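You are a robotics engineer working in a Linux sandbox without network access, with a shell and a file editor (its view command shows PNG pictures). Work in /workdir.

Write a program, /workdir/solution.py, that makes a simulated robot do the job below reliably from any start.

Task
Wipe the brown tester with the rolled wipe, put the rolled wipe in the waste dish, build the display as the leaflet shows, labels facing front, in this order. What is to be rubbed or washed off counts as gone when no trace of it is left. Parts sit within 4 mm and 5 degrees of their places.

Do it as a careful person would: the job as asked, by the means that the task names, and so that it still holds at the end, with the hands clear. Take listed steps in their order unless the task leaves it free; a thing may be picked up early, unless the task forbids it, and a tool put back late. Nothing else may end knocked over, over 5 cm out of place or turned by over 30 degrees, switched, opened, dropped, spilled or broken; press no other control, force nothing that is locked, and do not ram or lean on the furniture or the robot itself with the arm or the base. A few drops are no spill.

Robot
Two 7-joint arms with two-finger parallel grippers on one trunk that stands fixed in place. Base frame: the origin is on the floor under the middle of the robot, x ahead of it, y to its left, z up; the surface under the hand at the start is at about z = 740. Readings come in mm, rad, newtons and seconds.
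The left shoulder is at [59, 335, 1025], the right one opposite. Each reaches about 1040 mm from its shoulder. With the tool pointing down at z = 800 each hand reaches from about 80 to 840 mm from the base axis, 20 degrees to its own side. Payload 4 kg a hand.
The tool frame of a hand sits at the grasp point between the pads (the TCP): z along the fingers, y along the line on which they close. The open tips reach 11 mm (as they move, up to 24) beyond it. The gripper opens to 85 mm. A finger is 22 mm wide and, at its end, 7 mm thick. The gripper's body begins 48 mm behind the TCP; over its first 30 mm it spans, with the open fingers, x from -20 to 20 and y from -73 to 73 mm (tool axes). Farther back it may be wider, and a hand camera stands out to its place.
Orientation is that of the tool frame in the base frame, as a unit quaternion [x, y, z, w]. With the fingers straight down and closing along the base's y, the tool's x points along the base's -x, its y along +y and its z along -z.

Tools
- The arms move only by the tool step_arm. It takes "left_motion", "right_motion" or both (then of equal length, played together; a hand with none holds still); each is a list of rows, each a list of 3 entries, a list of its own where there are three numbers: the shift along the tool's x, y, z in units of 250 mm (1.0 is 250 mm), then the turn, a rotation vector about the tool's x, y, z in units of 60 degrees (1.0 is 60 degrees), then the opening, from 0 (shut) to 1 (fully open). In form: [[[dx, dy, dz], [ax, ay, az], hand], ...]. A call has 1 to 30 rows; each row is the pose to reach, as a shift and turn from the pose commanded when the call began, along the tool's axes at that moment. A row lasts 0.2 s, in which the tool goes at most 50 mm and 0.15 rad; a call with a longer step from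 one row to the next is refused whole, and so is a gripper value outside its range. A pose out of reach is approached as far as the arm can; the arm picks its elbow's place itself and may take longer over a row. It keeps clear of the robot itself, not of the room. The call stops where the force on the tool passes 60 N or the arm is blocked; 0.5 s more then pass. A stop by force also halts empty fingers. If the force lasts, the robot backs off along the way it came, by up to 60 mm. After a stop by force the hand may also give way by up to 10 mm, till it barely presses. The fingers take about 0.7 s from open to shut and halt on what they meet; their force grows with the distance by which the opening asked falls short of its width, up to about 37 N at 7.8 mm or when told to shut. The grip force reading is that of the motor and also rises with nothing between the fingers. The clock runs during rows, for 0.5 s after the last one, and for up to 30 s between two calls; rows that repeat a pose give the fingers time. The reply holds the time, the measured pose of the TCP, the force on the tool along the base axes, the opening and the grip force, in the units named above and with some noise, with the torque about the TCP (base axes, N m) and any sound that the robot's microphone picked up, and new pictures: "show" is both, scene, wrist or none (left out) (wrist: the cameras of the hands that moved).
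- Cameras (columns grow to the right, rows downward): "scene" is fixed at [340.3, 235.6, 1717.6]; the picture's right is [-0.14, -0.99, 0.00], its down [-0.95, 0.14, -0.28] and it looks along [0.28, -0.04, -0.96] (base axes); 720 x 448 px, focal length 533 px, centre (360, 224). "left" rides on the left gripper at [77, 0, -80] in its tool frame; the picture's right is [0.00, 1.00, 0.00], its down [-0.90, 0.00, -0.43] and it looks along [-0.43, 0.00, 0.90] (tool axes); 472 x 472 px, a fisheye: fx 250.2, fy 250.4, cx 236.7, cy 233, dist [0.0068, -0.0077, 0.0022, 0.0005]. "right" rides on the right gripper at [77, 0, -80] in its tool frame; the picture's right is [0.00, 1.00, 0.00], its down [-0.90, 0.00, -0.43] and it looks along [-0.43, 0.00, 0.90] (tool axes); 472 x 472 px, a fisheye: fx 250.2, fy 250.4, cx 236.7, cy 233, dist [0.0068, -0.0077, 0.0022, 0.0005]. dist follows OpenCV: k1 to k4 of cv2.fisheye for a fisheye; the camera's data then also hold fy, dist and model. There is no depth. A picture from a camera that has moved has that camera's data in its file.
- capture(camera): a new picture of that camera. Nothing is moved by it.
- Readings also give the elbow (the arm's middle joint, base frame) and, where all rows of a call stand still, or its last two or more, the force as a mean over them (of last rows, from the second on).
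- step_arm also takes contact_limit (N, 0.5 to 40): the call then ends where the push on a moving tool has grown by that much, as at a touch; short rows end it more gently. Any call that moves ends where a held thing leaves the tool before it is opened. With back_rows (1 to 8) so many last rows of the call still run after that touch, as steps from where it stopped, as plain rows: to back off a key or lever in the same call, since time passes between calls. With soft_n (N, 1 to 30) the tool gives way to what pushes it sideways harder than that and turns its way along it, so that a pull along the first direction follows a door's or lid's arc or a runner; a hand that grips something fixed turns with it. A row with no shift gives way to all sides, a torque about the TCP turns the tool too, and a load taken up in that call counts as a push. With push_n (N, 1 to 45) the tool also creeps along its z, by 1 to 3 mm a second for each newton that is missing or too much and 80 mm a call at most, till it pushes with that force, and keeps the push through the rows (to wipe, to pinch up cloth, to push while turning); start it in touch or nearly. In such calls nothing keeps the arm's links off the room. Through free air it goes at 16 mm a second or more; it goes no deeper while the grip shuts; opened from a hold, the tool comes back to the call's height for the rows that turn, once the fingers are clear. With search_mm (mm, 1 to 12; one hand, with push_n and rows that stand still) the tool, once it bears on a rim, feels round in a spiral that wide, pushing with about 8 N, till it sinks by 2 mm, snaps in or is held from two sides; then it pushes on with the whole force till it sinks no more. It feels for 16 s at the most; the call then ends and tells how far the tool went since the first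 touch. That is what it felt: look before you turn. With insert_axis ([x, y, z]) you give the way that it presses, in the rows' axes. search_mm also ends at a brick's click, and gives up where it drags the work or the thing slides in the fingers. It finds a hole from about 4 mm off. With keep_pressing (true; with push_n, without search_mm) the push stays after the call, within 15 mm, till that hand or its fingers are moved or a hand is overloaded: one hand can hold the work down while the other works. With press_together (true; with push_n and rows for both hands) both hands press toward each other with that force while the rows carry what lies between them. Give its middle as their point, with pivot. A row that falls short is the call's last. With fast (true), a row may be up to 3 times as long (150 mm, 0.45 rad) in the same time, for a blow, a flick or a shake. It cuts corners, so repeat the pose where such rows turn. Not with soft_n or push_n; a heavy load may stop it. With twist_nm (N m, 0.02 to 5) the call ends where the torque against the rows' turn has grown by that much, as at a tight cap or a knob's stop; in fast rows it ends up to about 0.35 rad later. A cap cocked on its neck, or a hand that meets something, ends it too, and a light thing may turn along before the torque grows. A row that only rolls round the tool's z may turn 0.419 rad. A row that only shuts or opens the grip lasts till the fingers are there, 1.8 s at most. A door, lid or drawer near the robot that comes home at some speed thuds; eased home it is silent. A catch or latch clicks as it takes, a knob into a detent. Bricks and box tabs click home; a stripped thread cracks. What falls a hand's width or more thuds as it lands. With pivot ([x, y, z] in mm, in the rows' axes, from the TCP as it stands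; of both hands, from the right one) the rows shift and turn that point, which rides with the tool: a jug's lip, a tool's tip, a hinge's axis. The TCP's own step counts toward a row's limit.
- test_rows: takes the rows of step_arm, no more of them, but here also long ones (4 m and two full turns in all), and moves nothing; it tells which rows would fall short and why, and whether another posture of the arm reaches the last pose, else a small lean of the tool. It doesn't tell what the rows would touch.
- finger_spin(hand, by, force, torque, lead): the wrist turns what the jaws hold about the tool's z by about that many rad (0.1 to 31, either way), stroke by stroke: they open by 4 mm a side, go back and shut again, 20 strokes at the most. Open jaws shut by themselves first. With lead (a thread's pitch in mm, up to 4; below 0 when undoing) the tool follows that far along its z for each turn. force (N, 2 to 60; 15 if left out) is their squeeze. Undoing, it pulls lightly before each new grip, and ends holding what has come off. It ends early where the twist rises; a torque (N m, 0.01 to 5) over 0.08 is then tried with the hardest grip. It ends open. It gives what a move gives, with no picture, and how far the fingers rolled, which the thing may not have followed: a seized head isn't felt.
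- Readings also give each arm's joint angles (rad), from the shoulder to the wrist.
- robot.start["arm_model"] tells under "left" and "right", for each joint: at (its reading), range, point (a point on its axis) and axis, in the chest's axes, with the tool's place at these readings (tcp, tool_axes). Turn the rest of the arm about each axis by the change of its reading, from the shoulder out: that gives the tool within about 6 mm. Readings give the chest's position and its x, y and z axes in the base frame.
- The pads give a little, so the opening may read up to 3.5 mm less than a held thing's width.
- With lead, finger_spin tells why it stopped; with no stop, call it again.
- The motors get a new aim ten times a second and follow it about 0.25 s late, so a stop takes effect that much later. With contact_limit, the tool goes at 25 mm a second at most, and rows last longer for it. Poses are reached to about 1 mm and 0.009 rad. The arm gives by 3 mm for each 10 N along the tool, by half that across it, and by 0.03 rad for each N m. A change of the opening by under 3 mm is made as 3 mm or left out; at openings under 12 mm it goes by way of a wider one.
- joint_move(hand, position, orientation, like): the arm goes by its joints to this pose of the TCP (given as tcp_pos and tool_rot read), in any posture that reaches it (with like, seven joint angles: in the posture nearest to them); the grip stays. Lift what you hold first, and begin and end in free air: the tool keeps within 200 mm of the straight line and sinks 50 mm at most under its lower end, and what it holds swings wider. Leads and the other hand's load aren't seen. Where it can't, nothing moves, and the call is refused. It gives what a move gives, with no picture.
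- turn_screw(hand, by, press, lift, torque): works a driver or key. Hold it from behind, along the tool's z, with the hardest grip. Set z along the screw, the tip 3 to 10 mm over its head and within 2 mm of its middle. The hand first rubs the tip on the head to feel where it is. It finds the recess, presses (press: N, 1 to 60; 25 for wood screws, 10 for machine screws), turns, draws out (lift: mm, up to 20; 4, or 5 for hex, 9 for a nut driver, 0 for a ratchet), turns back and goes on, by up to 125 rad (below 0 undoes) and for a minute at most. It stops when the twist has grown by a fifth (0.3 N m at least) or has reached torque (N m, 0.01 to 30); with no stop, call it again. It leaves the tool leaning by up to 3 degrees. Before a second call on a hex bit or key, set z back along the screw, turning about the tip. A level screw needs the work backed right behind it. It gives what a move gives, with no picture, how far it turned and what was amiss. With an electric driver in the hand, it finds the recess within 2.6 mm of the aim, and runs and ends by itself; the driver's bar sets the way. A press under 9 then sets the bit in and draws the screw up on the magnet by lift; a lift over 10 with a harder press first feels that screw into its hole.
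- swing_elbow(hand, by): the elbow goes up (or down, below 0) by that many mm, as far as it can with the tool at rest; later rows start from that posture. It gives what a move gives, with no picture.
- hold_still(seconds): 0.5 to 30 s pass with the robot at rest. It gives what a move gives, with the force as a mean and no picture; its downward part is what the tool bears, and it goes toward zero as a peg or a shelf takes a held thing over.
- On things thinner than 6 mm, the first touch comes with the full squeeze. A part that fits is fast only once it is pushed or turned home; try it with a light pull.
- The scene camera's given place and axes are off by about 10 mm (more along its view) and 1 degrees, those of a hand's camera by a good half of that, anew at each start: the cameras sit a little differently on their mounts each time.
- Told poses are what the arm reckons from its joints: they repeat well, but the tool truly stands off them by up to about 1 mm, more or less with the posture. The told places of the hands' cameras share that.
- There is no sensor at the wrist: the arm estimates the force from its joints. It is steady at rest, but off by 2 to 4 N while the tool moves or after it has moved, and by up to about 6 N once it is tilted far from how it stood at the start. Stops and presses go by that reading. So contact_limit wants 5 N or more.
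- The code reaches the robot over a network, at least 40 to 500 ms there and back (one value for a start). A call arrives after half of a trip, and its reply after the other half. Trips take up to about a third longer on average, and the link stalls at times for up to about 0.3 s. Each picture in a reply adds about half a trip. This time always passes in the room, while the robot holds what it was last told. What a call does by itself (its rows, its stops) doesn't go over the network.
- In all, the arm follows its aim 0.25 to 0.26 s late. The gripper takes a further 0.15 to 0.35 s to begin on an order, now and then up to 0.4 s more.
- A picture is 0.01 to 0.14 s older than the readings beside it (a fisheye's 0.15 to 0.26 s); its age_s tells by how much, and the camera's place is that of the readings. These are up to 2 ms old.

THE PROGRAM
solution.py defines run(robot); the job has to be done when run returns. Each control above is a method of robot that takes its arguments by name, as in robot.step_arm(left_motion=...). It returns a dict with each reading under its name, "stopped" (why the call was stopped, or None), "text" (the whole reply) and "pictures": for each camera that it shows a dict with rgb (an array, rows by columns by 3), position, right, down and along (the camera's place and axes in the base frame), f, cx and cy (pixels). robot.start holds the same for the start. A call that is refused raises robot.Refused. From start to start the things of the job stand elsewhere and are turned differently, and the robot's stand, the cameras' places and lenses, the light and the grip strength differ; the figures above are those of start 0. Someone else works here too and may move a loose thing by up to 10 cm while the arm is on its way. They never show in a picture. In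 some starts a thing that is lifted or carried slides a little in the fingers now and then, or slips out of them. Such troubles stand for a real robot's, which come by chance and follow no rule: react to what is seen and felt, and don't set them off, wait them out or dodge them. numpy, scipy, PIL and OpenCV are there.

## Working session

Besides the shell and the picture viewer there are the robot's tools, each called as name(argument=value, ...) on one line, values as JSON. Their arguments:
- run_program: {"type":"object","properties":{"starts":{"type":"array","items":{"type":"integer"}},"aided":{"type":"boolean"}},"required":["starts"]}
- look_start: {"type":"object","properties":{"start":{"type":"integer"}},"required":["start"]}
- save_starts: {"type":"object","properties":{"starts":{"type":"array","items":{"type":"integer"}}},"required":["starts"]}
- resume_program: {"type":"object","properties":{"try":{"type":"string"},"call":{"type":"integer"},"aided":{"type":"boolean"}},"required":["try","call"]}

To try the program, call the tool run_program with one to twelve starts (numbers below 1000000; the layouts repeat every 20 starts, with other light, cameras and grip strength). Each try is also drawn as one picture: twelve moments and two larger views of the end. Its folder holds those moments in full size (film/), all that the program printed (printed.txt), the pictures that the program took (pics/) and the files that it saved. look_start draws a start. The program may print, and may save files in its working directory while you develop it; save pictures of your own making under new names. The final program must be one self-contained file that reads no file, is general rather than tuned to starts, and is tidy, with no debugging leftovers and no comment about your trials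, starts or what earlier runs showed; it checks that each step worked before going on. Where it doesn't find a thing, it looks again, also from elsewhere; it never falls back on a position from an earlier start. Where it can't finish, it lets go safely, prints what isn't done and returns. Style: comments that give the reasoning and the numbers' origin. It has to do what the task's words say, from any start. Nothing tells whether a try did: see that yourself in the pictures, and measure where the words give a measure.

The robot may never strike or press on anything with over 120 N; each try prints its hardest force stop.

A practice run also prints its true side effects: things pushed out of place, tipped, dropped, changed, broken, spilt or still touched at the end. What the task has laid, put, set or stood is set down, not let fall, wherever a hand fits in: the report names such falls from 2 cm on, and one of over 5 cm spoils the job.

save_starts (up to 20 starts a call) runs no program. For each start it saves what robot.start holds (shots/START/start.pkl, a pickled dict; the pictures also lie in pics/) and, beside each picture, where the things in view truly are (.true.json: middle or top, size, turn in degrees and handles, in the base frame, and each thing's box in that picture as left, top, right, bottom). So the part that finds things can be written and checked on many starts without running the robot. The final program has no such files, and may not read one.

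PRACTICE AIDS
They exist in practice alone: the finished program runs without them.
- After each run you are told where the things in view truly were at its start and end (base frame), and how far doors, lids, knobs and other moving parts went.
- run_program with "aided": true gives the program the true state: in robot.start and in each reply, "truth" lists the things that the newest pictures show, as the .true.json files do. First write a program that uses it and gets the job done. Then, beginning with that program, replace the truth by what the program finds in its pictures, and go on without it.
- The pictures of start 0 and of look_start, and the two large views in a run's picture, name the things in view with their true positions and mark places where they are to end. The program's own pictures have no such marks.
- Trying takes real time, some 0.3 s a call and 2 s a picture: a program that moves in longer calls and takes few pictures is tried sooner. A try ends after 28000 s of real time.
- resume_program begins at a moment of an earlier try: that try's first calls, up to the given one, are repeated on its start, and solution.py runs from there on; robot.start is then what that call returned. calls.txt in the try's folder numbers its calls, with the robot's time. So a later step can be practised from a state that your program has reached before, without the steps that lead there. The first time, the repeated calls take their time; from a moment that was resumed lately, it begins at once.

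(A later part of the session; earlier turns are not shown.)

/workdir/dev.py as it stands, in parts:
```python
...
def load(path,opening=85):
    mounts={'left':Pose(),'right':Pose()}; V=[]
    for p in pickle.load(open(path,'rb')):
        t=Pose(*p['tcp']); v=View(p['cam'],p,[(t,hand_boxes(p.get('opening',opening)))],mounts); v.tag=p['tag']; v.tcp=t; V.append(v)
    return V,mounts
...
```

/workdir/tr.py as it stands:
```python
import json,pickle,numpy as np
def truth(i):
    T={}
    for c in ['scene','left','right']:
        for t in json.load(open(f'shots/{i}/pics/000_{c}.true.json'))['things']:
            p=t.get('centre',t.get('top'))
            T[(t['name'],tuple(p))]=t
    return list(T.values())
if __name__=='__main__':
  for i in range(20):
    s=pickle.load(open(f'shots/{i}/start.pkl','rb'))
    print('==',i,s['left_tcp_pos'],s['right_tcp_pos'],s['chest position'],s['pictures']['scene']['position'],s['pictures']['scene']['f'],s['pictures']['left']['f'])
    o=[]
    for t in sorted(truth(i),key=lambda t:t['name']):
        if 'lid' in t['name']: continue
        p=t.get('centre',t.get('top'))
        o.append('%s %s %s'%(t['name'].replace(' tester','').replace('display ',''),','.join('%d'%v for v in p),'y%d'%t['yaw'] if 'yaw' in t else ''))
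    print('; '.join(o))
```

View /workdir/runs/015_start40/film.png

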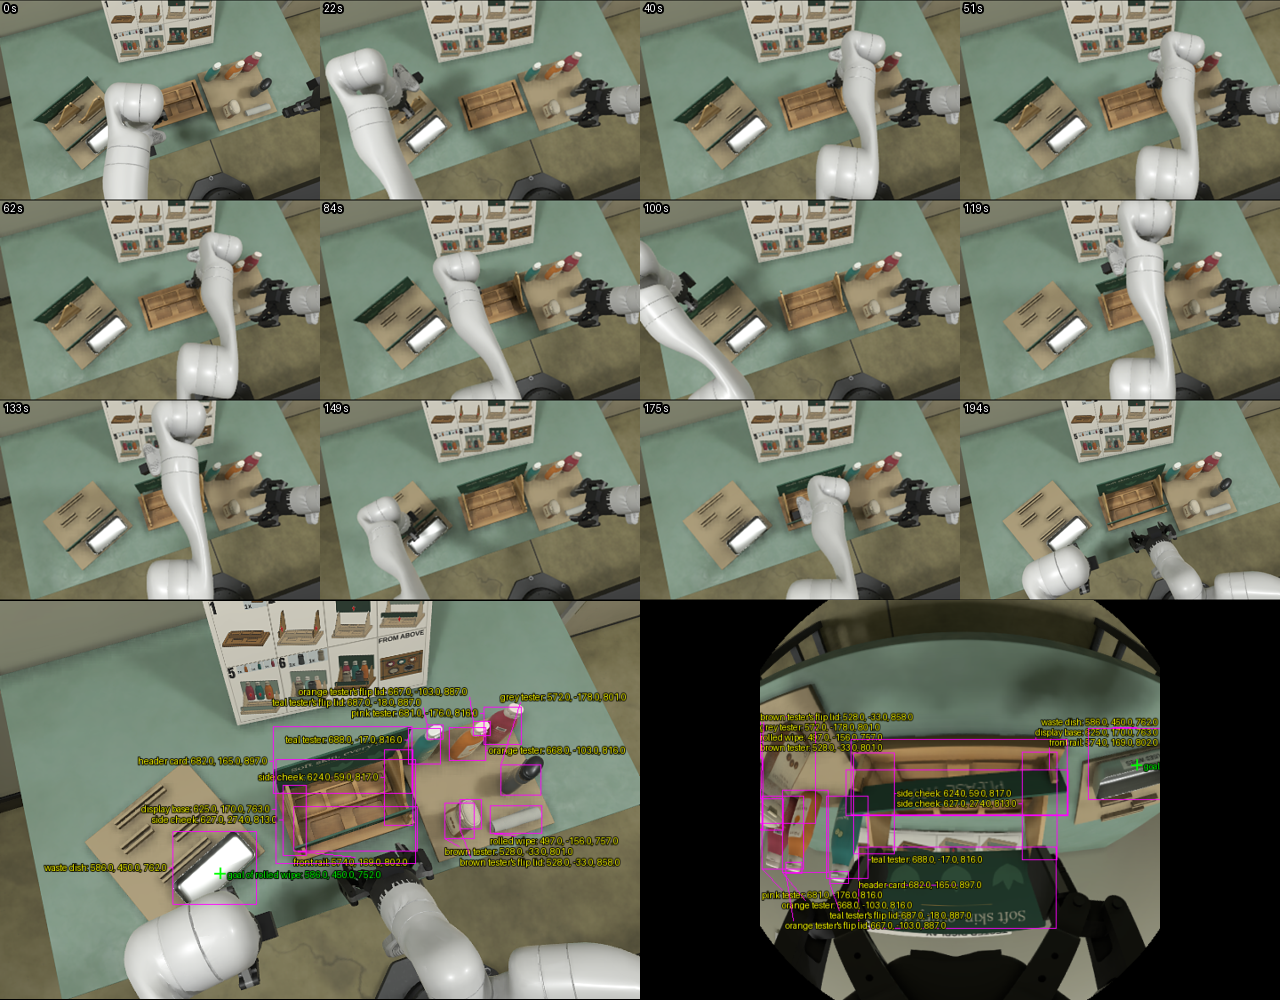

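```bash
cd /workdir; python3 - <<'E'
import pickle
s=pickle.load(open('shots/3/start.pkl','rb'))
print([k for k in s]); print(s['pictures']['left'].keys()); print(s['text'][-1500:])
E
python3 tr.py | cut -c1-420 | sed -n '1,40p' | grep -v '^==' | head -20; head -20 runs/016_start1/calls.txt; python3 -c "
import json;d=json.load(open('shots/3/pics/000_scene.true.json'));print(d.keys());[print(t) for t in d['things'] if 'header' in t['name'] or 'pink' in t['name']]"
```

```text
['stopped', 'text', 'time', 'left_tcp_pos', 'left_tool_rot', 'left_ft_force', 'left_torque', 'left_opening', 'left_grip_force', 'left_joint angles', 'left_elbow', 'right_tcp_pos', 'right_tool_rot', 'right_ft_force', 'right_torque', 'right_opening', 'right_grip_force', 'right_joint angles', 'right_elbow', 'chest position', 'chest axes', 'pictures', 'arm_model']
dict_keys(['position', 'right', 'down', 'along', 'f', 'cx', 'cy', 'fy', 'dist', 'model', 'age_s', 'rgb'])
time: 0.0
left_tcp_pos: [510.3, 186.3, 1005.4]
left_tool_rot: [0.0, 1.0, 0.0, 0.0]
left_ft_force: [0.0, 0.0, 0.0]
left_torque: [0.0, 0.0, 0.0]
left_opening: 85.0
left_grip_force: 0.1
left_joint angles: [-0.222, 0.576, -0.897, 1.429, 0.452, 1.353, 2.449]
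left_elbow: [277.1, 386.8, 1381.0]
right_tcp_pos: [478.0, -258.0, 1045.8]
right_tool_rot: [-0.001, 1.0, 0.001, 0.0]
right_ft_force: [0.0, 0.0, 0.0]
right_torque: [0.0, 0.0, 0.0]
right_opening: 85.0
right_grip_force: 0.1
right_joint angles: [-0.583, 0.557, -1.244, 1.496, 0.527, 1.464, 2.471]
right_elbow: [235.9, -458.1, 1385.2]
chest position: [0.1, -0.2, 1024.8]
chest axes: [[1.0, 0.0004, 0.0], [-0.0004, 1.0, 0.0], [0.0, 0.0, 1.0]]
brown 528,-33,801 y179; base 625,170,763 y-90; dish 591,452,752 y-66; front rail 628,502,764 y-66; grey 572,-178,801 y122; header card 757,559,805 y-66; orange 668,-102,816 y-85; pink 681,-176,816 y52; rolled wipe 497,-156,757 ; side cheek 696,582,810 y-66; side cheek 689,480,810 y-66; teal 688,-17,816 y-78
brown 549,-64,801 y-93; dish 531,456,752 y-83; front rail 581,492,764 y-83; grey 600,-221,801 y-76; header card 721,510,805 y-83; orange 674,-136,816 y-81; pink 700,-219,816 y-95; rolled wipe 506,-200,757 ; side cheek 669,549,810 y-83; side cheek 633,454,810 y-83; teal 697,-40,816 y93
brown 613,-182,801 y-95; dish 564,314,752 y-75; front rail 608,356,764 y-75; grey 657,-340,801 y-78; header card 745,392,805 y-75; orange 735,-258,816 y-83; pink 765,-357,816 y-154; rolled wipe 565,-316,757 ; side cheek 689,424,810 y-75; side cheek 665,325,810 y-75; teal 753,-173,816 y-76; waste dish 564,314,762 y-75
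brown 575,-180,801 y-96; dish 540,311,752 y-91; front rail 594,340,764 y-91; grey 619,-339,801 y-79; header card 735,338,805 y-91; orange 697,-258,816 y-84; pink 719,-342,816 y-98; rolled wipe 527,-314,757 ; side cheek 690,384,810 y-91; side cheek 641,294,810 y-91; teal 715,-172,816 y-77; waste dish 540,311,762 y-91
brown 603,-208,801 y-50; dish 557,302,752 y-88; front rail 610,333,764 y-88; grey 641,-350,801 y-80; header card 751,337,805 y-88; orange 722,-271,816 y-85; pink 741,-356,816 y-99; rolled wipe 550,-322,757 ; side cheek 703,381,810 y-88; side cheek 658,290,810 y-88; teal 743,-186,816 y-78
brown 624,10,801 y-102; dish 530,478,752 y-91; front rail 584,507,764 y-91; grey 649,-153,801 y-85; header card 725,505,805 y-91; orange 723,-91,816 y-167; parts board 620,507,751 y-91; pink 748,-168,816 y-104; rolled wipe 561,-118,757 ; side cheek 680,551,810 y-91; side cheek 631,462,810 y-91; teal 764,1,816 y-83; waste dish 530,478,762 y-91
brown 575,-203,801 y71; dish 549,306,752 y-103; front rail 609,323,764 y-103; grey 618,-373,801 y-74; header card 746,290,805 y-103; orange 678,-281,816 y-8; pink 718,-368,816 y-93; rolled wipe 524,-355,757 ; side cheek 711,345,810 y-103; side cheek 644,268,810 y-103; teal 701,-199,816 y-72
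brown 549,-198,801 y-92; dish 511,313,752 y-95; front rail 568,338,764 y-95; grey 601,-354,801 y-75; header card 708,325,805 y-95; orange 667,-283,816 y-22; pink 702,-351,816 y-94; rolled wipe 508,-334,757 ; side cheek 666,374,810 y-95; side cheek 610,289,810 y-95; teal 685,-200,816 y102
brown 559,-195,801 y-114; base 625,20,763 y-90; dish 532,290,752 y-86; front rail 584,324,764 y-86; grey 626,-349,801 y-73; header card 724,335,805 y-86; orange 697,-260,816 y-78; pink 735,-344,816 y18; rolled wipe 532,-332,757 ; side cheek 675,376,810 y-86; side cheek 634,283,810 y-86; teal 724,-171,816 y46; waste dish 532,290,762 y-86
brown 624,-83,801 y-106; dish 564,443,752 y-111; front rail 625,451,764 y-111; grey 638,-247,801 y-89; header card 757,401,805 y-111; orange 730,-181,816 y-94; pink 736,-268,816 y-108; rolled wipe 552,-206,757 ; side cheek 730,459,810 y-111; side cheek 653,392,810 y-111; teal 763,-100,816 y-87
brown 586,-76,801 y-103; dish 568,435,752 y-92; front rail 623,463,764 y-92; grey 626,-242,801 y42; header card 764,458,805 y-92; orange 697,-169,816 y-91; pink 707,-256,816 y-105; rolled wipe 521,-203,757 ; side cheek 720,505,810 y-92; side cheek 669,417,810 y-92; teal 742,-91,816 y50
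brown 600,-155,801 y-61; base 625,70,763 y-90; dish 564,372,752 y-88; front rail 617,403,764 y-88; grey 660,-306,801 y-77; header card 758,407,805 y-88; orange 736,-222,816 y-82; pink 760,-306,816 y-96; rolled wipe 568,-284,757 ; side cheek 711,451,810 y-88; side cheek 666,359,810 y-88; teal 751,-136,816 y-75
brown 594,-164,801 y-86; base 625,70,763 y-90; dish 552,330,752 y-84; front rail 602,366,764 y-84; grey 663,-314,801 y-69; header card 743,381,805 y-84; orange 727,-220,816 y-74; pink 750,-325,816 y151; rolled wipe 568,-304,757 ; side cheek 692,421,810 y-84; side cheek 654,326,810 y-84; teal 731,-133,816 y-67; waste dish 552,330,762 y-84
brown 615,-36,801 y-104; dish 539,488,752 y-95; front rail 596,513,764 y-95; grey 651,-186,801 y-162; header card 736,500,805 y-95; orange 724,-130,816 y-92; pink 721,-203,816 y172; rolled wipe 548,-161,757 ; side cheek 694,549,810 y-95; side cheek 638,464,810 y-95; teal 755,-49,816 y-85
brown 608,-180,801 y-103; base 625,20,763 y-90; dish 555,323,752 y-83; front rail 605,359,764 y-83; grey 630,-344,801 y-86; header card 746,375,805 y-83; orange 705,-260,816 y-31; parts board 641,363,751 y-83; pink 718,-372,816 y72; rolled wipe 542,-307,757 ; side cheek 695,414,810 y-83; side cheek 657,319,810 y-83; teal 747,-190,816 y-84; waste dish 555,323,762 y-83
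brown 561,-44,801 y-95; dish 560,423,752 y-94; front rail 616,449,764 y-94; grey 621,-190,801 y-166; header card 757,440,805 y-94; orange 684,-119,816 y-83; pink 708,-203,816 y-97; rolled wipe 515,-179,757 ; side cheek 714,488,810 y-94; side cheek 660,401,810 y-94; teal 717,-32,816 y165; waste dish 560,423,762 y-94
brown 609,-86,801 y-75; base 625,120,763 y-90; dish 533,370,752 y-92; front rail 588,398,764 y-92; grey 633,-264,801 y-46; header card 729,393,805 y-92; orange 707,-184,816 y-91; pink 722,-259,816 y7; rolled wipe 531,-218,757 ; side cheek 684,440,810 y-92; side cheek 633,352,810 y-92; teal 736,-101,816 y-84
brown 598,-181,801 y-98; base 625,20,763 y-90; dish 549,343,752 y-105; front rail 609,358,764 y-105; grey 636,-342,801 y-81; header card 745,321,805 y-105; orange 717,-262,816 y-86; pink 736,-348,816 y-100; rolled wipe 545,-314,757 ; side cheek 713,376,810 y-105; side cheek 643,302,810 y-105; teal 753,-168,816 y-102; waste dish 549,343,762 y-105
brown 604,-190,801 y-105; base 625,20,763 y-90; dish 563,336,752 y-87; front rail 615,369,764 y-87; grey 640,-348,801 y-88; header card 756,376,805 y-87; orange 711,-287,816 y-93; parts board 651,371,751 y-87; pink 719,-374,816 y-107; rolled wipe 534,-314,757 ; side cheek 708,419,810 y-87; side cheek 665,326,810 y-87; teal 743,-205,816 y-86; waste dish 563,336,762 y-87
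brown 595,-184,801 y-97; base 625,20,763 y-90; dish 512,294,752 y-97; front rail 569,317,764 y-97; grey 645,-324,801 y-83; header card 709,299,805 y-97; orange 715,-264,816 y-85; parts board 605,313,751 y-97; pink 734,-349,816 y-99; rolled wipe 543,-317,757 ; side cheek 669,350,810 y-97; side cheek 610,267,810 y-97; teal 738,-165,816 y150; waste dish 512,294,762 y-97
1 11.9 s joint_move
2 25.3 s joint_move
3 26.6 s hold_still
4 26.9 s capture
5 29.2 s joint_move
6 30.5 s hold_still
7 30.8 s capture
8 33.1 s joint_move
9 34.4 s hold_still
10 34.8 s capture
11 41.3 s joint_move
12 42.6 s hold_still
13 43.0 s capture
14 48.1 s joint_move
15 49.4 s hold_still
16 49.7 s capture
17 53.2 s joint_move
18 54.5 s hold_still
19 54.8 s capture
20 64.6 s joint_move
dict_keys(['time_s', 'things'])
{'name': 'header card', 'centre': [735.0, 338.0, 805.0], 'size': [244.0, 4.0, 115.0], 'yaw': -91.0, 'tilt': 3, 'foot_top_z': [748.0, 863.0], 'box': [161, 144, 244, 166]}
{'name': 'pink tester', 'centre': [719.0, -342.0, 816.0], 'size': [51.0, 33.0, 135.0], 'yaw': -98.0, 'tilt': 0, 'foot_top_z': [748.0, 883.0], 'box': [472, 145, 505, 177]}
```

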